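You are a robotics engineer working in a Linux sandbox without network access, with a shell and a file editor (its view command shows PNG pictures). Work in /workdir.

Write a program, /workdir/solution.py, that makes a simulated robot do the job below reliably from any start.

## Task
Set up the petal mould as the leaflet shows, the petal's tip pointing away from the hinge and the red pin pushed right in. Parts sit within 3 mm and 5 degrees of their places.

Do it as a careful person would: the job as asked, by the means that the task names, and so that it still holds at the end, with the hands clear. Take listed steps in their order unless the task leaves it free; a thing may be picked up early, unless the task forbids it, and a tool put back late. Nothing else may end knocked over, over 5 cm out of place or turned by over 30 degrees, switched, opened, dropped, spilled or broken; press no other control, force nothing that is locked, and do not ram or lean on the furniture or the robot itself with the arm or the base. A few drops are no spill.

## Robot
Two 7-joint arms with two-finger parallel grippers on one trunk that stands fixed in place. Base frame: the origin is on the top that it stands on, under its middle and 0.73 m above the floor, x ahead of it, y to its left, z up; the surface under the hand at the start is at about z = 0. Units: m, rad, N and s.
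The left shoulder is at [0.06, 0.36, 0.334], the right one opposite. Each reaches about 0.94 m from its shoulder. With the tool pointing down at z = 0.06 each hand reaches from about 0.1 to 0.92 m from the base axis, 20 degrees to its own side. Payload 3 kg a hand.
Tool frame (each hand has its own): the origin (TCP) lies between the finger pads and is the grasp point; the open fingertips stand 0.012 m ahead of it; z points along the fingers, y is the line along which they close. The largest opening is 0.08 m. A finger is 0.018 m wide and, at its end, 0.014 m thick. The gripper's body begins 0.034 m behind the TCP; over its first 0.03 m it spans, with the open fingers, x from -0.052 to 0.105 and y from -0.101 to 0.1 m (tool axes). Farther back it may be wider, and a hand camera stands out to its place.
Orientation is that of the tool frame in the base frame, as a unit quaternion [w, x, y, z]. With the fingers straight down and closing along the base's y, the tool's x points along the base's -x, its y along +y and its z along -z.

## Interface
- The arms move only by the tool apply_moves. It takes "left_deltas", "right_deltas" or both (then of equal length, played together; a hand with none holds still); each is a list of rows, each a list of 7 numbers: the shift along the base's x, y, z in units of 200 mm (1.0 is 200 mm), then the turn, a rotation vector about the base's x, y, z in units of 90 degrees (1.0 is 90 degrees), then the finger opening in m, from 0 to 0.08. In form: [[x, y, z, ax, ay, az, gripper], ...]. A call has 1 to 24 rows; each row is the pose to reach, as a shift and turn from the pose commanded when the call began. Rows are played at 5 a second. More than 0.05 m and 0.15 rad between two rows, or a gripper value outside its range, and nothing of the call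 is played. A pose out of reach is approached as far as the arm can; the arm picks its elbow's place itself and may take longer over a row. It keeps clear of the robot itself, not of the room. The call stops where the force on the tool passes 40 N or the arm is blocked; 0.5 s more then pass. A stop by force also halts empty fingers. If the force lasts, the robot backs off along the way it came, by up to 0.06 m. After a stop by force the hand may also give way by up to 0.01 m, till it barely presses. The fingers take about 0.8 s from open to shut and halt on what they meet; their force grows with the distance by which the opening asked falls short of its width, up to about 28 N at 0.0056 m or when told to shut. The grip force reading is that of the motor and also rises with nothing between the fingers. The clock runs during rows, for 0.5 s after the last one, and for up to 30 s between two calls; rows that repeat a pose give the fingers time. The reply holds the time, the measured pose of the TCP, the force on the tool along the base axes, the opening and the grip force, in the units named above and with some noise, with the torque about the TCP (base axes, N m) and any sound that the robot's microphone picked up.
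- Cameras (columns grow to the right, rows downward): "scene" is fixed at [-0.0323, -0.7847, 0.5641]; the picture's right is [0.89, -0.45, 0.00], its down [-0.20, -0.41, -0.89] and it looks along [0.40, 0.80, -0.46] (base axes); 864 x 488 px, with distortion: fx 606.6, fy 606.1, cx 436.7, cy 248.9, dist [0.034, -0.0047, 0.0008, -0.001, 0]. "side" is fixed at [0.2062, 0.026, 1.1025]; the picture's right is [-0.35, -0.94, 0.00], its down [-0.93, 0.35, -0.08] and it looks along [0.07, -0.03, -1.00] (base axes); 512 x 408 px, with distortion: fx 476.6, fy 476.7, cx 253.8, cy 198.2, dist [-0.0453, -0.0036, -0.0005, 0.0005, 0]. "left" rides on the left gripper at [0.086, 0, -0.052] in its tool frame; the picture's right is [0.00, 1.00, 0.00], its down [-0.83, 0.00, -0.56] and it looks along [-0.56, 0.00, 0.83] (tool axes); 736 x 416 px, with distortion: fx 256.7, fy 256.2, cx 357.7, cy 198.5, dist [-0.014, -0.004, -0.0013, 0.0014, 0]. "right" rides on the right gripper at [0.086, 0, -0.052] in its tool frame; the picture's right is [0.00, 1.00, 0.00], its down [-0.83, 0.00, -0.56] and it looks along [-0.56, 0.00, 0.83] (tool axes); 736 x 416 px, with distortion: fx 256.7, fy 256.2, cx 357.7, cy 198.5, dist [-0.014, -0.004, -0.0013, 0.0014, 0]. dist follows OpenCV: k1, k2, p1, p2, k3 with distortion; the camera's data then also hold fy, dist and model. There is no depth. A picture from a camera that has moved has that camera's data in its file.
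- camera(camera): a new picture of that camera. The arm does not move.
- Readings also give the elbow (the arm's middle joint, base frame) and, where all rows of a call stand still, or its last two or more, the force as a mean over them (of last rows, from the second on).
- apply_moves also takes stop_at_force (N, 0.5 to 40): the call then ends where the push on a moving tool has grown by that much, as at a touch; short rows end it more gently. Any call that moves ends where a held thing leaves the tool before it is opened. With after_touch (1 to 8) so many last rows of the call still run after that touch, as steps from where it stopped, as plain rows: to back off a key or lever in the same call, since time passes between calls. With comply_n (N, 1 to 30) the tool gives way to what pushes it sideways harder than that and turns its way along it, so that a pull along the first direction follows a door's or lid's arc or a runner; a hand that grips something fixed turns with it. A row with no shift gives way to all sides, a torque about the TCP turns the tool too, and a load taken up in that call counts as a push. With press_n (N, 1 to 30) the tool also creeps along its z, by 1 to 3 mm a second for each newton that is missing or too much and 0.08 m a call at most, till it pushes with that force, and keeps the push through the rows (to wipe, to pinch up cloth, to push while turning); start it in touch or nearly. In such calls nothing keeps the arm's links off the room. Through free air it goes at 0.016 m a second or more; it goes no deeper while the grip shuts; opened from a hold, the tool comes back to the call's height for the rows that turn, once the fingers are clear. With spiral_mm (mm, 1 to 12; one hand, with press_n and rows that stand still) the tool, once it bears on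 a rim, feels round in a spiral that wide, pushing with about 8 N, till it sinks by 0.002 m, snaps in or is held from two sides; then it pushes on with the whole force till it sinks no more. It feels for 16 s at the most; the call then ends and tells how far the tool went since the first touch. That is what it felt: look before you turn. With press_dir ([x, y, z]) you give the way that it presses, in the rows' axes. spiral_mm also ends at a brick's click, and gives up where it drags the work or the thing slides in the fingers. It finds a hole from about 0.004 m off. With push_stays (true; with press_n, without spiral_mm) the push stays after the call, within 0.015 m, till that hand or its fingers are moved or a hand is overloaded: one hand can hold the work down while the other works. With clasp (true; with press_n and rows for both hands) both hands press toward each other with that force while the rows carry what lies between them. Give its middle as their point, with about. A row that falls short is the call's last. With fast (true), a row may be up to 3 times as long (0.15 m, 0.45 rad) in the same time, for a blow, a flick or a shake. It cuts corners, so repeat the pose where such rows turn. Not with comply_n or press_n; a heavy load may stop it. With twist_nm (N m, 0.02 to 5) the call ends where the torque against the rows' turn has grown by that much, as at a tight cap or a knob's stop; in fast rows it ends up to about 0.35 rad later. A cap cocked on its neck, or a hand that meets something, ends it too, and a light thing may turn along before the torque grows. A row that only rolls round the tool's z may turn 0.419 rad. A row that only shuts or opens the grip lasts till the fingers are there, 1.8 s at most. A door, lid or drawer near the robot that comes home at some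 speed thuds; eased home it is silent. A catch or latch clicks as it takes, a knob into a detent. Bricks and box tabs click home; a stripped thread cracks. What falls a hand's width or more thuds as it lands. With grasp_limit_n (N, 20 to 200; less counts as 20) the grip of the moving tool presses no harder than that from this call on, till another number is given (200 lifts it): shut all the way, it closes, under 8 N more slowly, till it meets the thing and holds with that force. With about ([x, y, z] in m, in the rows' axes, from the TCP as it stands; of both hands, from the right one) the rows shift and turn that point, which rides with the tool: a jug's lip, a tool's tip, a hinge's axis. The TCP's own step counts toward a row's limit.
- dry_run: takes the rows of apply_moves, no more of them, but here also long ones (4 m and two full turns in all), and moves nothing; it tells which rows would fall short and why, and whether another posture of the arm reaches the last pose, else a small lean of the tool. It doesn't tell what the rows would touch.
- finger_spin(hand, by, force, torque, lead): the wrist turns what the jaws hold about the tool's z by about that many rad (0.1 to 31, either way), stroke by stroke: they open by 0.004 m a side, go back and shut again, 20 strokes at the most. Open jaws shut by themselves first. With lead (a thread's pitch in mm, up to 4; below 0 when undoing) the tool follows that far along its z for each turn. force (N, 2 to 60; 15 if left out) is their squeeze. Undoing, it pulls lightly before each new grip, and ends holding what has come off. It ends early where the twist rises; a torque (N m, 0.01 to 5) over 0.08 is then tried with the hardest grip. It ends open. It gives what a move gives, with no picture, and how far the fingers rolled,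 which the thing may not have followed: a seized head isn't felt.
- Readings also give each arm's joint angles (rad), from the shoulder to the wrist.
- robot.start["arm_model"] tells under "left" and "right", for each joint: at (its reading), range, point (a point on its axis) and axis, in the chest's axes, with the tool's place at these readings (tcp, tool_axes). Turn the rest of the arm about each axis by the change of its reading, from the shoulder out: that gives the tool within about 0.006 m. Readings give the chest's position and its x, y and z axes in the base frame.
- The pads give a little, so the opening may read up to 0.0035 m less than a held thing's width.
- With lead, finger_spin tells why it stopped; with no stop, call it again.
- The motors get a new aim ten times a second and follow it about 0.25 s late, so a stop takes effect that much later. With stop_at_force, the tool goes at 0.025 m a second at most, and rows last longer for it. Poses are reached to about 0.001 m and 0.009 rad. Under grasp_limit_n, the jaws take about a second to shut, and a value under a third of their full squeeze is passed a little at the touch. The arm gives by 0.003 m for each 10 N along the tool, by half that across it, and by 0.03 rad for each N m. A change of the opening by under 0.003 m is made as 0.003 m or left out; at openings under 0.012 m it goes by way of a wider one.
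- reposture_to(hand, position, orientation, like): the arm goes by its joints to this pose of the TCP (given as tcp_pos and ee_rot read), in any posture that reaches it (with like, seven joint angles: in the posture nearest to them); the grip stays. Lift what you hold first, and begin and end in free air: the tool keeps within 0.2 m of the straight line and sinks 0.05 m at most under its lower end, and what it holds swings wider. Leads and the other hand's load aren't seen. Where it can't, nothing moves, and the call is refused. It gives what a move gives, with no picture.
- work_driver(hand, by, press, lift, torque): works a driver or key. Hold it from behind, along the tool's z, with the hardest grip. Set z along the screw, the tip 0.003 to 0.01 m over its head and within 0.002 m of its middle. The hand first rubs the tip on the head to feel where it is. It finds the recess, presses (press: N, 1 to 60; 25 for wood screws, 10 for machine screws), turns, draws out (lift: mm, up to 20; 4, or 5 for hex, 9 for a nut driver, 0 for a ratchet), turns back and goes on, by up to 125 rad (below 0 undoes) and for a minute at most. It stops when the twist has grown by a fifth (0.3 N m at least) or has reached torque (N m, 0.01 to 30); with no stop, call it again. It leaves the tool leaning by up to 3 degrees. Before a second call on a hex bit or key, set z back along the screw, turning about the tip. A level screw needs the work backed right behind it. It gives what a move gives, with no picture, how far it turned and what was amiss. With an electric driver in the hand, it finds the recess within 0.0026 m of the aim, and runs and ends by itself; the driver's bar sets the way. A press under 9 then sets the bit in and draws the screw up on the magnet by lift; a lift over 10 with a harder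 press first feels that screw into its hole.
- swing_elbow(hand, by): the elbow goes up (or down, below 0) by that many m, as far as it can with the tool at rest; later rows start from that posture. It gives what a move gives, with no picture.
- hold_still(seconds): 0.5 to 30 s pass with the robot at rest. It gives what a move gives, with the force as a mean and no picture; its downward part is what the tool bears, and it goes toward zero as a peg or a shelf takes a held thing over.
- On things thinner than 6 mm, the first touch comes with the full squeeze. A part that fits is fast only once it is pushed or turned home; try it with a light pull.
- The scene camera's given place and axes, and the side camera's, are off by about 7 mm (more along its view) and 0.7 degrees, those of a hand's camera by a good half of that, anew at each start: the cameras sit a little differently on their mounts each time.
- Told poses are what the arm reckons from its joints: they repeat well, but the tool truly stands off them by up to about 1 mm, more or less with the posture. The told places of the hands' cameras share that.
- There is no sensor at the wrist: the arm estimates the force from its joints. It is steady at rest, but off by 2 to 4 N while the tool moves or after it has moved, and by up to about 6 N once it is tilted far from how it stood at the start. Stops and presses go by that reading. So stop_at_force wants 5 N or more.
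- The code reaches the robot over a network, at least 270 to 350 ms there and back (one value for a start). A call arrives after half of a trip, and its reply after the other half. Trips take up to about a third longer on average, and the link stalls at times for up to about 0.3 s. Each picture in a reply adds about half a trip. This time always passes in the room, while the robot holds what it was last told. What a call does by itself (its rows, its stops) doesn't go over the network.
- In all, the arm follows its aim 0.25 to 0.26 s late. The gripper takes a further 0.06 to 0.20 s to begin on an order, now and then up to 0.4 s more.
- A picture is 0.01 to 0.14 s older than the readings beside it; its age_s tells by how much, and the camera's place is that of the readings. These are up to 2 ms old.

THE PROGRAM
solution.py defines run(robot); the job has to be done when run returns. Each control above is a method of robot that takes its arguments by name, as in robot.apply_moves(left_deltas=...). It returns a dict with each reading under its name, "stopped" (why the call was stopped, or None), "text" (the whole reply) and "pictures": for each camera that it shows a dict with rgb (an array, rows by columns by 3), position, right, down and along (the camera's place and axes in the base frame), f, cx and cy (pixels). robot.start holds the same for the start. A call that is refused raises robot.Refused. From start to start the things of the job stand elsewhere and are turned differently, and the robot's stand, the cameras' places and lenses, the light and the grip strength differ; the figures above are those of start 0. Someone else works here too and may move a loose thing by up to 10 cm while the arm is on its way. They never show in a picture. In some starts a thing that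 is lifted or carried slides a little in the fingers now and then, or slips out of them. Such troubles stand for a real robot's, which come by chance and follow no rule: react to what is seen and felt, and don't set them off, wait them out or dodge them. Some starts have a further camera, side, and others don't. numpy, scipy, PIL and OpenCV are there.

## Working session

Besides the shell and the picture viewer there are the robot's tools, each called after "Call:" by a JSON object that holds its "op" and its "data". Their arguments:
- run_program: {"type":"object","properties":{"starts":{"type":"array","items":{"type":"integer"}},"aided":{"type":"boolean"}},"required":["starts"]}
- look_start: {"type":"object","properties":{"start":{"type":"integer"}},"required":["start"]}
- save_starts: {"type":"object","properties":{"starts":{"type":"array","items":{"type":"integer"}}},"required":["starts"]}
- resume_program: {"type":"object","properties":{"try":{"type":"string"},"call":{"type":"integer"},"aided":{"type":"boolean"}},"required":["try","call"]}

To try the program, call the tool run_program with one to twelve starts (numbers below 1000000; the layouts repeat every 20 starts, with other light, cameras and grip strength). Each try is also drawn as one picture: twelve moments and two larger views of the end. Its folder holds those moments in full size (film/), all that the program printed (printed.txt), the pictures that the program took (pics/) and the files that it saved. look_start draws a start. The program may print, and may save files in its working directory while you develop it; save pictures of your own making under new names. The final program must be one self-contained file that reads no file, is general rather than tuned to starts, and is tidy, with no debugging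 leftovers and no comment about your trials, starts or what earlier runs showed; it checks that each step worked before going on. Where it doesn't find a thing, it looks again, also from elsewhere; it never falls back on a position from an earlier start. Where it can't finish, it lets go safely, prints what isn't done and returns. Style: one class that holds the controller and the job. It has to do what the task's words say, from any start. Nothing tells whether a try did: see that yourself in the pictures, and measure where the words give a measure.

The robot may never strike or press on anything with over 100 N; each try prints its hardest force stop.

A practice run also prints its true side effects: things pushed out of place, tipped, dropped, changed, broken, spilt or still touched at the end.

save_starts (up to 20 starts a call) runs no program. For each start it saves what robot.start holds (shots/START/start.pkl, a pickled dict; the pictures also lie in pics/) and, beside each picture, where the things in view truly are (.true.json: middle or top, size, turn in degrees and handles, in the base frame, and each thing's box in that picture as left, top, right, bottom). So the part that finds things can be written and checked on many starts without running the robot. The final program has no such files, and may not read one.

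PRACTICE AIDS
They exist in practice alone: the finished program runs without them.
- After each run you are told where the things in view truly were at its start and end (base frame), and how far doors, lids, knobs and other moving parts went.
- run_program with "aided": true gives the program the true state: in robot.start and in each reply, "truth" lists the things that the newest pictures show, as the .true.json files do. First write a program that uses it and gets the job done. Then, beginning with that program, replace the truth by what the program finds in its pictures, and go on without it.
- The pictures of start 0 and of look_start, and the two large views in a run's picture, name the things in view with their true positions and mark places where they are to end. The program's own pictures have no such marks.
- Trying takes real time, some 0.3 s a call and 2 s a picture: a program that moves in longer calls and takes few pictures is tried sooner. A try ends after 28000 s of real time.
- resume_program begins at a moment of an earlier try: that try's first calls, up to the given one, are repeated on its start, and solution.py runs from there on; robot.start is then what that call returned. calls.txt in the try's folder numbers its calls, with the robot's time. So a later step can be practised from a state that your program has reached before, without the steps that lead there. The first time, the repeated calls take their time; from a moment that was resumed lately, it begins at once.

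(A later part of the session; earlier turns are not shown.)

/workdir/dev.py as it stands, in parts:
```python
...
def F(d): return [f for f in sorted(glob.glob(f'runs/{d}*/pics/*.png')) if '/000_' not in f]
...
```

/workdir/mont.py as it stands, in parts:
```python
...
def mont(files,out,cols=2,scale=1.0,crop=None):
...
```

View /workdir/v/m.png

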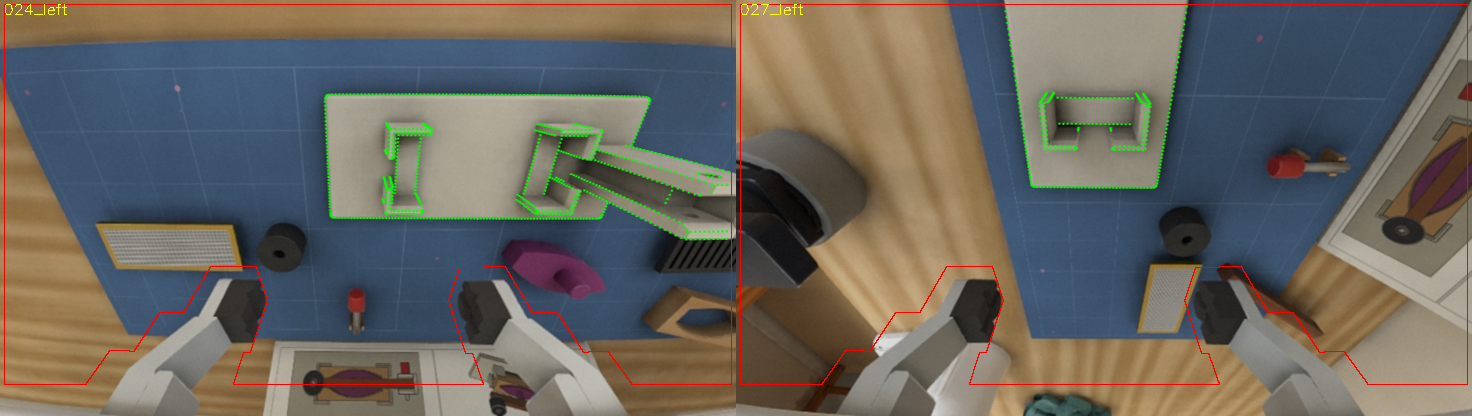

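```bash
cd /workdir && ls && cat src/a_geometry.py
```

```text
base.pkl
cal1.py
cal3.npy
cal4.npz
cal4b.npz
dev.py
explore_base.py
fitbase.py
fitparts.py
geo.py
mont.py
pics
runs
shape.py
shots
solution.py
src
start0
t.py
v
"""Sets up the petal mould: grid, sieve, deckle, plunger, lever, hinge pin, weight.

Every part has a model of its edges. The models are fitted to the pictures of
the hand cameras, whose mounts are first calibrated on the mould's base.
Poses are 4 x 4 matrices in the robot's base frame. Models are written in mm,
with +X towards the petal's tip, the lever's peg or the pin's point.
"""
from itertools import product
from types import SimpleNamespace

import cv2
import numpy as np
from scipy.optimize import least_squares
from scipy.spatial import cKDTree
from scipy.spatial.transform import Rotation

MM = 0.001
DEG = np.pi / 180
BOARD = 0.009       # height of the craft board's top over the table


# ---------------------------------------------------------------- poses

def pose(shift=(0, 0, 0), turn=(0, 0, 0)):
    out = np.eye(4)
    out[:3, :3] = cv2.Rodrigues(np.array(turn, float))[0]
    out[:3, 3] = shift
    return out


def yawed(angle, shift=(0, 0, 0)):
    return pose(shift, (0, 0, angle))


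def inverse(frame):
    return np.linalg.inv(frame)


def carried(frame, points):
    return points @ frame[:3, :3].T + frame[:3, 3]


def raised(frame, height):
    return pose((0, 0, height)) @ frame


def turn_of(frame):
    return Rotation.from_matrix(frame[:3, :3]).as_rotvec()


def yaw_of(frame):
    return np.arctan2(frame[1, 0], frame[0, 0])


def tilt_of(frame):
    return np.arccos(np.clip(frame[2, 2], -1, 1))


def unit(vectors):
    return vectors / (np.linalg.norm(vectors, axis=-1, keepdims=True) + 1e-15)


def tool_pose(place, heading, lean=0.0):
    """Fingers down, the camera on the side of `heading`; `lean` lifts the camera."""
    return yawed(heading, place) @ pose(turn=(np.pi, 0, 0)) @ pose(turn=(0, lean, 0))


# ---------------------------------------------------------------- models

def circle(radius, middle=(0, 0), count=24):
    angles = np.arange(count) * 2 * np.pi / count
    return np.c_[np.cos(angles), np.sin(angles)] * radius + middle


def rectangle(x0, x1, y0, y1):
    return np.array([[x0, y0], [x1, y0], [x1, y1], [x0, y1]], float)


def lifted(outline, level, axis=2):
    return np.insert(np.array(outline, float), axis, level, axis=1)


def prism(outline, low, high, axis=2):
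    return [lifted(outline, low, axis), lifted(outline, high, axis)]


def turned(profile, middle=(0, 0), axis=2, count=24):
    return [lifted(circle(radius, middle, count), level, axis) for level, radius in profile]


def petal(grow=0.0):
    x = np.linspace(-55, 55, 12)
    half = np.array([10.1, 13.7, 16.7, 19.3, 20.8, 21.5, 21.0, 19.7, 17.2, 13.3, 8.4, 3.0])
    outline = np.vstack([np.c_[x, -half], np.c_[x, half][::-1]])
    along = unit(np.roll(outline, -1, 0) - outline)
    after = np.c_[along[:, 1], -along[:, 0]]
    before = np.roll(after, 1, 0)
    return outline + grow * (after + before) / (1 + (after * before).sum(1))[:, None]


def rounded_slab(length, width, height, radius):
    rings = []
    for level, start in ((radius, -90), (height - radius, 0)):
        for rise in (start + np.arange(0, 91, 30)) * DEG:
            r = radius * np.cos(rise) + 0.05
            outline = [(sx * (length / 2 - radius) + r * np.cos(a), sy * (width / 2 - radius) + r * np.sin(a))
                       for k, (sx, sy) in enumerate([(1, 1), (-1, 1), (-1, -1), (1, -1)])
                       for a in (90 * k + np.arange(0, 91, 30)) * DEG]
            rings.append(lifted(outline, level + radius * np.sin(rise)))
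    return rings


def convex_solid(rings):
    """Bounding planes and edges (ends, normals of both faces) of a stack of rings."""
    rings = np.array(rings) * MM
    ahead = np.roll(rings, -1, 1)
    sides = unit(np.cross(ahead[1:] - rings[:-1], rings[1:] - ahead[:-1]))
    sides *= np.sign((sides * (rings[1:] + ahead[:-1] - 2 * rings.mean((0, 1)))).sum())
    axis = unit(rings[-1].mean(0) - rings[0].mean(0))
    cap = np.tile(axis, (1, rings.shape[1], 1))
    faces = np.concatenate([-cap, sides, cap])
    edges = [(rings[i, j], ahead[i, j], faces[i, j], faces[i + 1, j]) for i, j in np.ndindex(rings.shape[:2])]
    edges += [(rings[i, j], rings[i + 1, j], sides[i, j - 1], sides[i, j]) for i, j in np.ndindex(sides.shape[:2])]
    normals = np.vstack([sides.reshape(-1, 3), -axis, axis])
    return (normals, (rings.reshape(-1, 3) @ normals.T).max(0)), edges


def model(solids, lines=(), paint=(), boxes=None, step=2.0):
    """A thing: points along its edges, solids that hide, boxes that bump, spots of known colour.

    lines: (outline, normal) of holes and seams in a face. paint: (colour, spots).
    boxes: (x0, x1, y0, y1, z0, z1, corner radius); those of the solids if left out.
    """
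    planes, edges = [], []
    for rings in solids:
        bounds, more = convex_solid(rings)
        planes.append(bounds)
        edges += more
    creases = len(edges)
    for outline, normal in lines:
        edges += [(a * MM, b * MM, normal, normal) for a, b in zip(outline, np.roll(outline, -1, 0))]
    start, end, face1, face2 = (np.array(column, float) for column in zip(*edges))
    counts = np.maximum(1, np.round(np.linalg.norm(end - start, axis=1) / (step * MM))).astype(int)
    edge = np.repeat(np.arange(len(edges)), counts)
    share = np.concatenate([(np.arange(n) + 0.5) / n for n in counts])
    points = start[edge] + share[:, None] * (end - start)[edge]
    exposed = sum((points @ n.T - d).max(1) < 0.2 * MM for n, d in planes) < 2
    edge, points = edge[exposed], points[exposed]
    if boxes is None:
        boxes = [np.r_[np.c_[np.vstack(r).min(0), np.vstack(r).max(0)].ravel(), 0] for r in solids]
    boxes = np.array(boxes, float) * MM
    sparse = points[np.unique(np.round(points / (5 * MM)), axis=0, return_index=True)[1]]
    return SimpleNamespace(
        points=points, along=unit(end - start)[edge], face1=face1[edge], face2=face2[edge], edge=edge,
        rounded=((face1 * face2).sum(1)[edge] > 0.84) & (edge < creases), planes=planes,
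        paint=[(colour, np.array(spots, float) * MM) for colour, spots in paint], sparse=sparse,
        box_middle=(boxes[:, 0:6:2] + boxes[:, 1:6:2]) / 2, box_half=(boxes[:, 1:6:2] - boxes[:, 0:6:2]) / 2,
        box_round=boxes[:, 6], reach=np.linalg.norm(points, axis=1).max())


def block(*boxes):
    return model([prism(rectangle(*box[:4]), *box[4:]) for box in boxes], step=6.0)


def spots(xs, ys, zs):
    return list(product(xs, ys, zs))


def base_model():
    solids, lines = [rounded_slab(260, 110, 14.4, 3.6)], []
    for a in (1, -1):
        for b in (1, -1):
            side = [(b * 28.6, 5), (b * 33.5, 5), (b * 33.5, 44), (b * 31, 44), (b * 28.6, 39.5)]
            end = [(5 + a * x, z) for x, z in ((70.6, 5), (75.7, 5), (75.7, 44), (73.1, 44), (70.6, 39.5))]
            solids += [prism(side, 5 + a * 46, 5 + a * 73, axis=0), prism(end, b * 12, b * 33.7, axis=1)]
        cheek = [(a * y, z) for y, z in ((8.7, 5), (16.6, 5), (16.6, 108), (11.6, 108), (8.7, 103.4))]
        solids += [prism(rectangle(5 + a * 48, 5 + a * 66, -30, 30), 5, 20), prism(cheek, -114.5, -82.9, axis=0)]
        lines.append((lifted(circle(4.4, (-99.7, 92), 16), a * 16.6, axis=1), (0, a, 0)))
    back = [(-121.8, 5), (-114.3, 5), (-114.3, 103), (-117.4, 108), (-121.8, 108)]
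    solids += [prism(back, -16.6, 16.6, axis=1), prism(rectangle(-115, -94.6, -10, 10), 5, 82)]
    return model(solids, lines, [("pale", spots((-120, -60, 0, 60, 100, 120), (-45, 45), (14.5,)))], step=3.0)


def part_models():
    plate, up = rectangle(-70, 70, -28, 28), (0, 0, 1)
    slots = [(lifted(rectangle(x - 2.1, x + 2.1, -22, 22), 8), up) for x in np.arange(-6, 7) * 10.36]
    rim = np.arange(-60, 61, 20)
    return {
        "base": base_model(),
        "grid": model([prism(plate, 0, 8)], slots, [("black", spots(rim, (-25, 25), (8,)))]),
        "sieve": model([prism(plate, 0, 6)], [(lifted(rectangle(-64.2, 64.2, -22.4, 22.4), 6), up)],
                       [("brass", spots(rim, (-25.2, 25.2), (6,))), ("pale", spots(rim, (-12, 12), (6,)))]),
        "deckle": model([prism(plate, 0, 20)], [(lifted(petal(2.2), 20), up)],
                        [("beech", spots((-64, -45, 45, 64), (-22, 22), (20,)) + spots((-64, 64), (0,), (20,)))]),
        "plunger": model([prism(petal(), 0, 24), turned([(10, 9), (48, 9)])], [],
                         [("purple", spots((-48, -35, -20, 20, 35), (-6, 6), (24,)) + [(47, 0, 24), (0, 0, 48)])],
                         [(-55, 55, -10, 10, 0, 24, 4), (-45, 40, -21, 21, 0, 24, 20), (-9, 9, -9, 9, 0, 48, 9)]),
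        "lever": model([prism(rectangle(-106, 106, -8, 8), 0, 20), turned([(10, 4), (39, 4), (42, 2.2)], (93, 0), 2, 16)],
                       [(lifted(circle(4.3, (-92, 10), 16), 8 * a, axis=1), (0, a, 0)) for a in (1, -1)],
                       [("brown", spots(np.arange(-100, 81, 15), (0,), (20,))),
                        ("steel", spots((93,), (0,), (28, 31, 34, 37)))]),
        "pin": model([turned([(-32, 7.5), (-30.5, 9), (-14, 9)], axis=0),
                      turned([(-20, 3.9), (28, 3.9), (32, 1.3)], axis=0, count=16)], [],
                     [("red", spots((-28, -23, -18), (-3, 0, 3), (8.6,))), ("steel", spots((0, 8, 14), (0,), (3.9,)))]),
        "weight": model([turned([(0, 22), (25.6, 22)], count=36)], [(lifted(circle(5.3, count=16), 25.6), up)],
                        [("black", lifted(circle(14, count=10), 25.6))], [(-22, 22, -22, 22, 0, 26, 22)]),
    }


def finger_boxes(opening):
    """Tip and shank of both fingers, in mm in the tool's frame."""
    half = opening / MM / 2
    return [(-x, x, side * (half + near), side * (half + far), z0, z1) for side in (1, -1)
            for x, near, far, z0, z1 in ((9.5, 0, 14.5, -8, 12), (11, 3, 21, -20, -8), (11, 8, 28, -36, -20))]


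def hand_model(opening):
    body, camera, wrist = (-52, 36, -102, 102, -110, -34), (30, 112, -20, 20, -95, -40), (-65, 65, -65, 65, -260, -110)
    return block(body, camera, wrist, *finger_boxes(opening))


def box_distance(shape, points):
    beyond = np.abs(points[:, None] - shape.box_middle) - shape.box_half
    plan = beyond[..., :2] + shape.box_round[:, None]
    across = np.linalg.norm(np.maximum(plan, 0), axis=2) + np.minimum(plan.max(2), 0) - shape.box_round
    both = np.stack([across, beyond[..., 2]], axis=2)
    return (np.linalg.norm(np.maximum(both, 0), axis=2) + np.minimum(both.max(2), 0)).min()


def clearance(shape, frame, things, enough=0.03):
    """Least gap between a posed shape and a list of (shape, pose), up to `enough`."""
    gap = enough
    for other, where in things:
        between = inverse(where) @ frame
        if np.linalg.norm(between[:3, 3]) > shape.reach + other.reach + gap:
            continue
        for a, b, into in ((shape, other, between), (other, shape, inverse(between))):
            points = carried(into, a.sparse)
            low, high = (b.box_middle - b.box_half).min(0), (b.box_middle + b.box_half).max(0)
            points = points[((points > low - enough) & (points < high + enough)).all(1)]
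            if len(points):
                gap = min(gap, box_distance(b, points))
    return gap
```

```bash
cd /workdir && cat src/b_vision.py && cat dev.py && cat mont.py && cat solution.py
```

```text
# ---------------------------------------------------------------- vision

# Ranges of log(R/G), log(B/G) and log(G), with the board's blue at (-0.30, 0.31, 0).
COLOURS = {
    "pale": ((-0.10, 0.14), (-0.18, 0.10), (0.10, 2.0)),
    "black": ((-0.12, 0.14), (-0.15, 0.12), (-3.0, 0.05)),
    "steel": ((-0.14, 0.18), (-0.22, 0.16), (-0.8, 2.0)),
    "brass": ((0.02, 0.35), (-1.60, -0.15), (0.0, 2.0)),
    "bright": ((-0.10, 0.30), (-1.60, 0.10), (0.10, 2.0)),
    "beech": ((0.10, 0.34), (-0.55, -0.18), (-0.05, 1.2)),
    "brown": ((0.27, 0.60), (-0.55, -0.12), (-1.5, 0.25)),
    "purple": ((0.35, 1.20), (0.22, 0.90), (-2.0, 0.6)),
    "red": ((0.62, 2.00), (-0.40, 0.15), (-2.0, 0.6)),
    "blue": ((-0.60, -0.16), (0.16, 0.60), (-1.2, 0.8)),
}
CAMERA_IN_TOOL = pose((0.0865, 0, -0.052), (0, -34.2 * DEG, 0)) @ yawed(np.pi / 2)
CELL = 0.0025
PLAN_X, PLAN_Y = np.arange(0.10, 0.72, CELL), np.arange(-0.68, 0.72, CELL)


def make_view(picture, hand, opening, mount, blue):
    """Prepares a hand camera's picture. `blue` is the board's colour if the board is out of sight."""
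    left, _, right = np.linalg.svd(np.column_stack([picture["right"], picture["down"], picture["along"]]))
    told = pose(picture["position"])
    told[:3, :3] = left @ right
    rgb = picture["rgb"].astype(np.float32)
    soft = cv2.GaussianBlur(rgb, (0, 0), 0.9) + 4
    bluish = (soft[..., 2] > 1.25 * soft[..., 0]) & (soft[..., 2] > 1.06 * soft[..., 1]) & (soft[..., 1] > soft[..., 0])
    if bluish.mean() > 0.04:
        blue = np.median(soft[bluish], axis=0)
    red, green, blueness = np.log(soft / blue).transpose(2, 0, 1)
    view = SimpleNamespace(
        hand=hand, told=told, camera=told @ mount, blue=blue,
        image=cv2.GaussianBlur(rgb, (0, 0), 0.6) * np.float32(88 / blue[1]),
        tone=np.stack([red - green - 0.30, blueness - green + 0.31, green], axis=2).astype(np.float32),
        focal=np.array([picture["f"], picture.get("fy", picture["f"])]),
        middle=np.array([picture["cx"], picture["cy"]]), dist=np.array(picture.get("dist", np.zeros(5))))
    hidden = np.ones(rgb.shape[:2], np.uint8)
    hidden[5:int(0.925 * len(rgb)), 5:-5] = 0
    tool = told @ inverse(CAMERA_IN_TOOL)
    for x0, x1, y0, y1, z0, z1 in finger_boxes(max(opening - 3 * MM, 0)):
        corners = np.array(spots((x0 - 1, x1 + 1), (y0, y1 + 3 * np.sign(y1)), (z0, z1 + 1.5))) * MM
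        cv2.fillConvexPoly(hidden, cv2.convexHull(project(view, carried(tool, corners)).astype(np.int32)), 1)
    view.free = (1 - hidden).astype(np.float32)
    return view


def project(view, points, camera=None):
    camera = view.camera if camera is None else camera
    local = (points - camera[:3, 3]) @ camera[:3, :3]
    flat = np.clip(local[..., :2] / np.maximum(local[..., 2:], 1e-4), -2, 2)
    x, y = flat[..., 0], flat[..., 1]
    k1, k2, p1, p2, k3 = view.dist
    r2 = x * x + y * y
    gain = 1 + r2 * (k1 + r2 * (k2 + r2 * k3))
    bent = np.stack([x * gain + 2 * p1 * x * y + p2 * (r2 + 2 * x * x),
                     y * gain + 2 * p2 * x * y + p1 * (r2 + 2 * y * y)], axis=-1)
    return bent * view.focal + view.middle


def sample(image, pixels, method=cv2.INTER_LINEAR):
    shape = pixels.shape[:-1] + image.shape[2:]
    if not pixels.size:
        return np.zeros(shape, np.float32)
    table = pixels.astype(np.float32).reshape(len(pixels), -1, 2)
    return cv2.remap(image, table, None, method).reshape(shape)


def likeness(tone, colour):
    low, high = np.array(COLOURS[colour], np.float32).T
    outside = np.maximum(low - tone, tone - high) / np.array([0.08, 0.08, 0.2], np.float32)
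    return np.clip(1 - outside.max(-1), 0, 1)


def in_sight(view, points, things):
    """Which points are in the picture and hidden neither by the hand nor by the things."""
    seen = sample(view.free, project(view, points)) > 0.99
    for shape, frame in things:
        index = np.flatnonzero(seen)
        into = inverse(frame)
        start = carried(into, points[index])
        ray = carried(into, view.camera[:3, 3]) - start
        for normals, offsets in shape.planes:
            slope = ray @ normals.T
            cut = (offsets - 0.15 * MM - start @ normals.T) / np.where(np.abs(slope) < 1e-12, 1e-12, slope)
            seen[index[np.where(slope < 0, cut, 0).max(1) < np.where(slope >= 0, cut, 1).min(1)]] = False
    return seen


def shown_edges(view, shape, frame, others):
    """Indices of the edge points that show and have no parallel edge close by, and the share in sight."""
    sight = unit(carried(inverse(frame), view.camera[:3, 3]) - shape.points)
    a, b = (sight * shape.face1).sum(1), (sight * shape.face2).sum(1)
    index = np.flatnonzero(np.where(shape.rounded, a * b < 0, np.maximum(a, b) > 0.05))
    facing = len(index)
    index = index[in_sight(view, carried(frame, shape.points[index]), [(shape, frame), *others])]
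    share = len(index) / facing
    if len(index) > 1:
        pixels, along = edge_pixels(view, shape, frame, index)
        i, j = cKDTree(pixels).query_pairs(4.0, output_type="ndarray").T
        step = pixels[j] - pixels[i]
        apart = np.abs(step[:, 0] * along[i, 1] - step[:, 1] * along[i, 0])
        crowded = (np.abs((along[i] * along[j]).sum(1)) > 0.9) & (apart > 0.7) & (apart < 2.2)
        index = np.delete(index, np.r_[i[crowded], j[crowded]])
    return index, share


def edge_pixels(view, shape, frame, index):
    pixels = project(view, carried(frame, shape.points[index]))
    ahead = project(view, carried(frame, shape.points[index] + 0.1 * MM * shape.along[index]))
    return pixels, unit(ahead - pixels)


def match_edges(view, shape, frame, index, span):
    """Finds the picture's edge across each model point: its pixel, normal, offset and strength."""
    pixels, along = edge_pixels(view, shape, frame, index)
    across = np.c_[-along[:, 1], along[:, 0]]
    steps = np.arange(-span - 1, span + 1.01, 0.5)
    line = pixels[:, None] + steps[:, None] * across[:, None]
    profile = sum(sample(view.image, line + side * along[:, None], cv2.INTER_CUBIC) for side in (-1.2, 0, 1.2)) / 3
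    slope = np.linalg.norm(profile[:, 2:] - profile[:, :-2], axis=2)
    inner, offsets = slope[:, 1:-1], steps[2:-2]
    peaks = (inner > slope[:, :-2]) & (inner >= slope[:, 2:])
    merit = np.where(peaks, np.sqrt(inner) * np.exp(-0.5 * (offsets / (0.7 * span)) ** 2) * (inner > 3), 0)
    best, rows = merit.argmax(1), np.arange(len(index))
    before, top, after = (slope[rows, best + k] for k in range(3))
    offset = offsets[best] + np.clip(0.25 * (before - after) / np.minimum(before - 2 * top + after, -1e-6), -0.5, 0.5)
    strength = np.clip((top - 2.5) / 6, 0, 1) * (merit.max(1) > 0)
    return pixels + offset[:, None] * across, across, offset, strength


def robust_step(residuals, size, weights, prior, scale):
    """One robust least-squares solve; `prior` gives further, plain residuals."""
    def total(change):
        miss = residuals(change) / scale
        return np.r_[0.5 * weights * np.sign(miss) * np.sqrt(np.log1p(miss ** 2)), prior(change)]
    return least_squares(total, np.zeros(size), method="lm", x_scale=MM, max_nfev=12 * size).x


def fit(view, shape, start, slack, others=(), spans=(6, 4, 2.5, 1.5), pivot=np.eye(4)):
    """Fits a shape to a view. `slack` is the start's uncertainty along and about the pivot's axes."""
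    total = np.zeros(6)

    def placed(change):
        return start @ pivot @ pose(change[:3], change[3:]) @ inverse(pivot)

    for span in spans:
        frame = placed(total)
        index, _ = shown_edges(view, shape, frame, others)
        if len(index) < 10:
            break
        found, across, _, strength = match_edges(view, shape, frame, index, span)
        points = shape.points[index]
        total = total + robust_step(
            lambda d: ((project(view, carried(placed(total + d), points)) - found) * across).sum(1),
            6, strength, lambda d: (total + d) / slack, max(0.5, span / 3))
    return judge(view, shape, placed(total), others)


def judge(view, shape, frame, others=()):
    """How well edges and colours bear out a pose: a score from 0 to 1 and the share in sight."""
    index, share = shown_edges(view, shape, frame, others)
    result = SimpleNamespace(pose=frame, score=0.0, edges=0.0, colour=0.0, share=share)
    if len(index) < 10:
        return result
    _, _, offset, strength = match_edges(view, shape, frame, index, 1.5)
    result.edges = (strength * np.exp(-0.5 * (offset / 0.8) ** 2)).mean()
    votes = []
    for colour, places in shape.paint:
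        places = carried(frame, places)
        places = places[in_sight(view, places, others)]
        votes.extend(likeness(sample(view.tone, project(view, places)), colour))
    result.colour = np.mean(votes) if votes else 0.7
    result.score = result.edges * result.colour
    return result


def calibrate(views, shape, start):
    """The camera's offset on its mount, and the shape's place on the board, from several views."""
    total = np.zeros(9)
    slack = np.r_[np.full(3, 4 * MM), np.full(3, 0.4 * DEG), 0.05, 0.05, 0.3]

    def state(change):
        return pose(change[:3], change[3:6]), start @ yawed(change[8], (change[6], change[7], 0))

    for span in (12, 9, 7, 5, 4, 3, 2, 1.5, 1.5):
        mount, frame = state(total)
        matches = []
        for view in views:
            view.camera = view.told @ mount
            index, _ = shown_edges(view, shape, frame, ())
            if span > 6:
                index = index[shape.rounded[index]]
            matches.append((view, shape.points[index], *match_edges(view, shape, frame, index, span)))

        def residuals(change):
            offset, place = state(total + change)
            return np.concatenate([((project(v, carried(place, points), v.told @ offset) - found) * across).sum(1)
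                                   for v, points, found, across, _, _ in matches])

        total = total + robust_step(residuals, 9, 0.4 * np.concatenate([m[5] for m in matches]),
                                    lambda d: (total + d) / slack, max(0.5, span / 3))
    mount, frame = state(total)
    for view in views:
        view.camera = view.told @ mount
    return mount, frame, np.mean([judge(view, shape, frame).edges for view in views])


def plan_picture(view, height, colour, things):
    """The view laid flat on a level plane: likeness to a colour and the lie of its edges."""
    points = np.stack([*np.meshgrid(PLAN_X, PLAN_Y), np.full((len(PLAN_Y), len(PLAN_X)), height)], axis=2)
    pixels = project(view, points)
    valid = sample(view.free, pixels) > 0.99
    for shape, frame in things:
        corners = project(view, carried(frame, shape.sparse)).astype(np.int32)
        valid &= sample(cv2.fillConvexPoly(np.zeros_like(view.free), cv2.convexHull(corners), 1), pixels) < 0.5
    tone = sample(view.tone, pixels)
    dx, dy = (cv2.Sobel(tone, cv2.CV_32F, *order, scale=1 / 8) for order in ((1, 0), (0, 1)))
    energy = (dx * dx + dy * dy).sum(2) + 0.05 ** 2
    layers = np.stack([likeness(tone, colour), (dx * dx - dy * dy).sum(2) / energy, 2 * (dx * dy).sum(2) / energy], axis=2)
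    return layers * cv2.erode(valid.astype(np.float32), np.ones((3, 3)))[..., None]


def stencil(outlines, hole, yaw):
    """What plan_picture gives for the first outline filled with colour and edges along all of them."""
    outlines = [carried(yawed(yaw), lifted(o, 0))[:, :2] * MM / CELL for o in outlines]
    half = int(max(np.abs(o).max() for o in outlines)) + 5
    inside = np.zeros((2 * half + 1,) * 2, np.uint8)
    for outline, value in zip(outlines, (1, 0) if hole else (1,)):
        cv2.fillPoly(inside, [np.round((outline + half) * 16).astype(np.int32)], value, shift=4)
    around = cv2.dilate(inside, np.ones((7, 7))) - inside
    layers = np.zeros(inside.shape + (3,), np.float32)
    layers[..., 0] = inside / inside.sum() - around / around.sum()
    count = 0
    for outline in outlines:
        for a, b in zip(outline, np.roll(outline, -1, 0)):
            angle = 2 * np.arctan2(a[0] - b[0], b[1] - a[1])
            for x, y in np.round(np.linspace(a, b, int(np.linalg.norm(b - a)) + 2)[:-1]).astype(int) + half:
                layers[y, x, 1:] += np.cos(angle), np.sin(angle)
                count += 1
    layers[..., 1:] /= count
    return layers


def likely_places(view, height, colour, outlines, hole, yaws, things, count=4):
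    """The (x, y, yaw) at which outlines at that height match a view best."""
    layers = plan_picture(view, height, colour, things)
    best, best_yaw = np.zeros((2, *layers.shape[:2]), np.float32)
    for yaw in yaws:
        pattern = stencil(outlines, hole, yaw)
        padded = cv2.copyMakeBorder(layers, *[len(pattern) // 2] * 4, cv2.BORDER_CONSTANT)
        match = cv2.matchTemplate(padded, pattern, cv2.TM_CCORR)
        best_yaw[match > best] = yaw
        best = np.maximum(best, match)
    places = []
    while len(places) < count and best.max() > 0.4:
        row, column = np.unravel_index(best.argmax(), best.shape)
        places.append((PLAN_X[column], PLAN_Y[row], float(best_yaw[row, column])))
        cv2.circle(best, (int(column), int(row)), 8, 0, -1)
    return places
import json,glob,cv2,numpy as np,time
np.set_printoptions(suppress=True,precision=2,linewidth=200)
exec(open('src/a_geometry.py').read()+open('src/b_vision.py').read())
from mont import mont
M=part_models()
def pic(f):
    j=json.load(open(f[:-4]+'.json')); j['rgb']=cv2.imread(f)[...,::-1].copy(); return j
def V(f,mount=np.eye(4),opening=0.08):
    p=pic(f); v=make_view(p,f[:-4].split('_')[-1],opening,mount,np.array([67.,88,113])); v.bgr=p['rgb'][...,::-1].copy(); v.name=f.split('/')[-1][:-4]; return v
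def F(d): return [f for f in sorted(glob.glob(f'runs/{d}*/pics/*.png')) if '/000_' not in f]
NAMES={'drain grid':'grid','wire sieve plate':'sieve','petal deckle':'deckle','petal plunger':'plunger','press lever':'lever','hinge pin':'pin','iron weight':'weight','mould base':'base','petal mould leaflet':'leaflet'}
def truth(i):
    d={}
    for f in glob.glob(f'shots/{i%20}/pics/*.true.json'):
        for t in json.load(open(f))['things']:
            if t['name'] in NAMES:
                n=NAMES[t['name']]; c=np.array(t['centre'],float)
                if n!='pin': c[2]-=t['size'][2]/2
                d[n]=yawed(0 if n=='pin' else np.radians(t['yaw']),c)
    d['base']=yawed(-np.pi/2,(0.275,d['grid'][1,3]-0.285,0.009))
    return d
def draw(v,items,s=1,box=None,mask=False):
    im=v.bgr.copy()
    if mask: im[(v.free<0.5)&(cv2.dilate(v.free,np.ones((3,3)))>0.5)]=(0,0,255)
    box=np.array(box if box is not None else (0,0,736,416))
    im=cv2.resize(im[box[1]:box[3],box[0]:box[2]],None,fx=s,fy=s,interpolation=cv2.INTER_CUBIC)
    for k,(sh,T) in enumerate(items):
        i,_=shown_edges(v,sh,T,[it for j,it in enumerate(items) if j!=k])
        for u in (project(v,carried(T,sh.points[i]))-box[:2]+0.5)*s-0.5: cv2.circle(im,(int(u[0]*16),int(u[1]*16)),8,(0,255,0),-1,cv2.LINE_AA,4)
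    cv2.putText(im,v.name,(3,14),0,0.5,(0,255,255),1); return im
def show(T): return np.r_[T[:3,3]*1000,np.degrees(yaw_of(T)),np.degrees(tilt_of(T))]
import sys,cv2,numpy as np,glob,os
def mont(files,out,cols=2,scale=1.0,crop=None):
    ims=[]
    for f in files:
        im=cv2.imread(f) if isinstance(f,str) else f
        if crop: im=im[crop[1]:crop[3],crop[0]:crop[2]]
        im=cv2.resize(im,None,fx=scale,fy=scale,interpolation=cv2.INTER_CUBIC if scale>1 else cv2.INTER_AREA)
        if isinstance(f,str): cv2.putText(im,os.path.basename(f)[:-4],(3,14),0,0.5,(0,255,255),1)
        ims.append(im)
    H=max(i.shape[0] for i in ims);W=max(i.shape[1] for i in ims)
    ims=[cv2.copyMakeBorder(i,0,H-i.shape[0],0,W-i.shape[1],0) for i in ims]
    while len(ims)%cols: ims.append(ims[0]*0)
    cv2.imwrite(out,np.vstack([np.hstack(ims[r:r+cols]) for r in range(0,len(ims),cols)]))
if __name__=='__main__':
    d=glob.glob(f'runs/{int(sys.argv[1]):03d}_*')[0]
    cols=int(sys.argv[2]); sc=float(sys.argv[3]); crop=None if sys.argv[4]=='-' else [int(x) for x in sys.argv[4].split(',')]
    fs=[]
    for n in sys.argv[5:]: fs+=sorted(glob.glob(f'{d}/pics/{int(n):03d}_*.png'))
    if not fs: fs=[f for f in sorted(glob.glob(f'{d}/pics/*.png')) if '000_' not in f]
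    mont(fs,'v/m.png',cols,sc,crop)
import numpy as np, os, time
from scipy.spatial.transform import Rotation as Rot
R0=np.diag([-1.,1.,-1.])
def down(psi,tilt=0,roll=0):
    return Rot.from_euler('z',psi,degrees=True).as_matrix()@R0@Rot.from_euler('y',tilt,degrees=True).as_matrix()@Rot.from_euler('x',roll,degrees=True).as_matrix()
class C:
    def __init__(s,robot):
        s.r=robot; s.last=robot.start; s.grip={'left':.08,'right':.08}
    def pose(s,h):
        q=s.last[h+'_ee_rot']
        return np.array(s.last[h+'_tcp_pos']),Rot.from_quat([q[1],q[2],q[3],q[0]]).as_matrix()
    def go(s,h,p,R,grip=None,**kw):
        p0,Ra=s.pose(h)
        if grip is not None: s.grip[h]=grip
        d=np.array(p)-p0; w=Rot.from_matrix(R@Ra.T).as_rotvec()
        n=int(max(1,np.ceil(np.linalg.norm(d)/0.04),np.ceil(np.linalg.norm(w)/0.14)))
        rows=[list(d*(i+1)/n/0.2)+list(w*(i+1)/n/(np.pi/2))+[s.grip[h]] for i in range(n)]
        if n<24: rows.append(rows[-1])
        t=time.time()
        s.last=s.r.apply_moves(**{h+'_deltas':[[float(x) for x in r] for r in rows]},**kw)
        p1,R1=s.pose(h)
        print(h,'go',np.round(p,4),'err',np.round((p1-p)*1000,1),np.round(Rot.from_matrix(R1@R.T).as_rotvec(),3),s.last['stopped'],s.last['clock'],list(s.last.get('pictures',{})),s.last[h+'_joint angles'],round(time.time()-t,1))
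    def pic(s,h):
        r=s.r.camera(camera=h); return r
import re
def turn(c,h,p,a,b,tilt=0):
    p0=c.pose(h)[0]; n=int(np.ceil(abs(b-a)/100))
    for k in range(1,n+1): c.go(h,p0+(np.array(p)-p0)*k/n,down(a+(b-a)*k/n,tilt))
    print('   elbow',c.last[h+'_elbow'])
def run(robot):
    c=C(robot)
    c.go('left',[0.38,0.33,0.28],down(0,0)); c.go('right',[0.38,-0.27,0.28],down(0,0))
    c.go('left',[0.38,0.33,0.28],down(0,15)); c.go('right',[0.38,-0.27,0.28],down(0,15))
    c.pic('left'); c.pic('right')
    y=0.035
    c.go('right',[0.29,y,0.17],down(0,10)); c.pic('right')
    turn(c,'right',[0.275,y+0.02,0.16],0,90); c.pic('right')
    turn(c,'right',[0.26,y,0.16],90,180); c.pic('right')
    turn(c,'right',[0.275,y,0.16],180,270); c.pic('right')
    turn(c,'right',[0.38,-0.27,0.28],270,0,0); 
    c.go('left',[0.29,y,0.17],down(0,10)); c.pic('left')
    turn(c,'left',[0.275,y,0.16],0,-90); c.pic('left')
    turn(c,'left',[0.26,y,0.16],-90,-180); c.pic('left')
    turn(c,'left',[0.275,y,0.16],-180,-270); c.pic('left')
    turn(c,'left',[0.38,0.33,0.28],-270,0,0); 
```

View /workdir/start0/pics/000_scene.png

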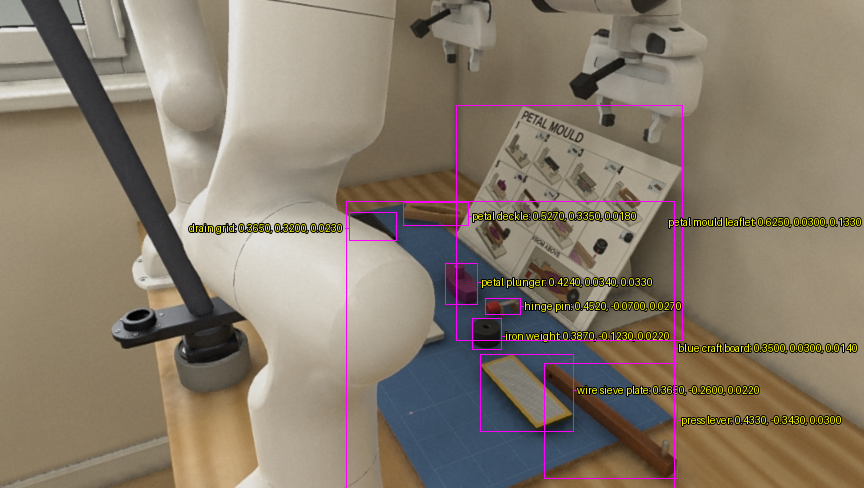

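```bash
cd /workdir && python3 -c "
from dev import *
fs=[]
for d in ('005_start0','005_start9','005_start16'):
    fs+=F(d)[:2]
print(fs)
mont(fs,'v/m.png',2,1.0)
"; ls runs/005_start0 runs/005_start0/pics; cat runs/005_start0/calls.txt | head -20; ls shots/0 shots/0/pics
```

```text
['runs/005_start0/pics/006_left.png', 'runs/005_start0/pics/007_right.png', 'runs/005_start9/pics/006_left.png', 'runs/005_start9/pics/007_right.png', 'runs/005_start16/pics/006_left.png', 'runs/005_start16/pics/007_right.png']
runs/005_start0:
calls.txt
film
film.png
pics
printed.txt
solution.py

runs/005_start0/pics:
000_left.json
000_left.png
000_right.json
000_right.png
000_scene.json
000_scene.png
000_side.json
000_side.png
006_left.json
006_left.png
007_right.json
007_right.png
010_right.json
010_right.png
012_right.json
012_right.png
015_right.json
015_right.png
017_right.json
017_right.png
024_left.json
024_left.png
027_left.json
027_left.png
029_left.json
029_left.png
032_left.json
032_left.png
1 2.1 s apply_moves
2 4.8 s apply_moves
3 6.3 s apply_moves
4 7.7 s apply_moves
5 8.2 s camera
6 8.7 s camera
7 11.8 s apply_moves
8 12.2 s camera
9 15.9 s apply_moves
10 16.3 s camera
11 20.0 s apply_moves
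12 20.4 s camera
13 24.0 s apply_moves
14 24.4 s camera
15 28.1 s apply_moves
16 31.5 s apply_moves
17 35.0 s apply_moves
18 37.9 s apply_moves
19 38.3 s camera
20 41.9 s apply_moves
shots/0:
pics
start.pkl

shots/0/pics:
000_left.json
000_left.png
000_left.true.json
000_right.json
000_right.png
000_right.true.json
000_scene.json
000_scene.png
000_scene.true.json
000_side.json
000_side.png
000_side.true.json
```

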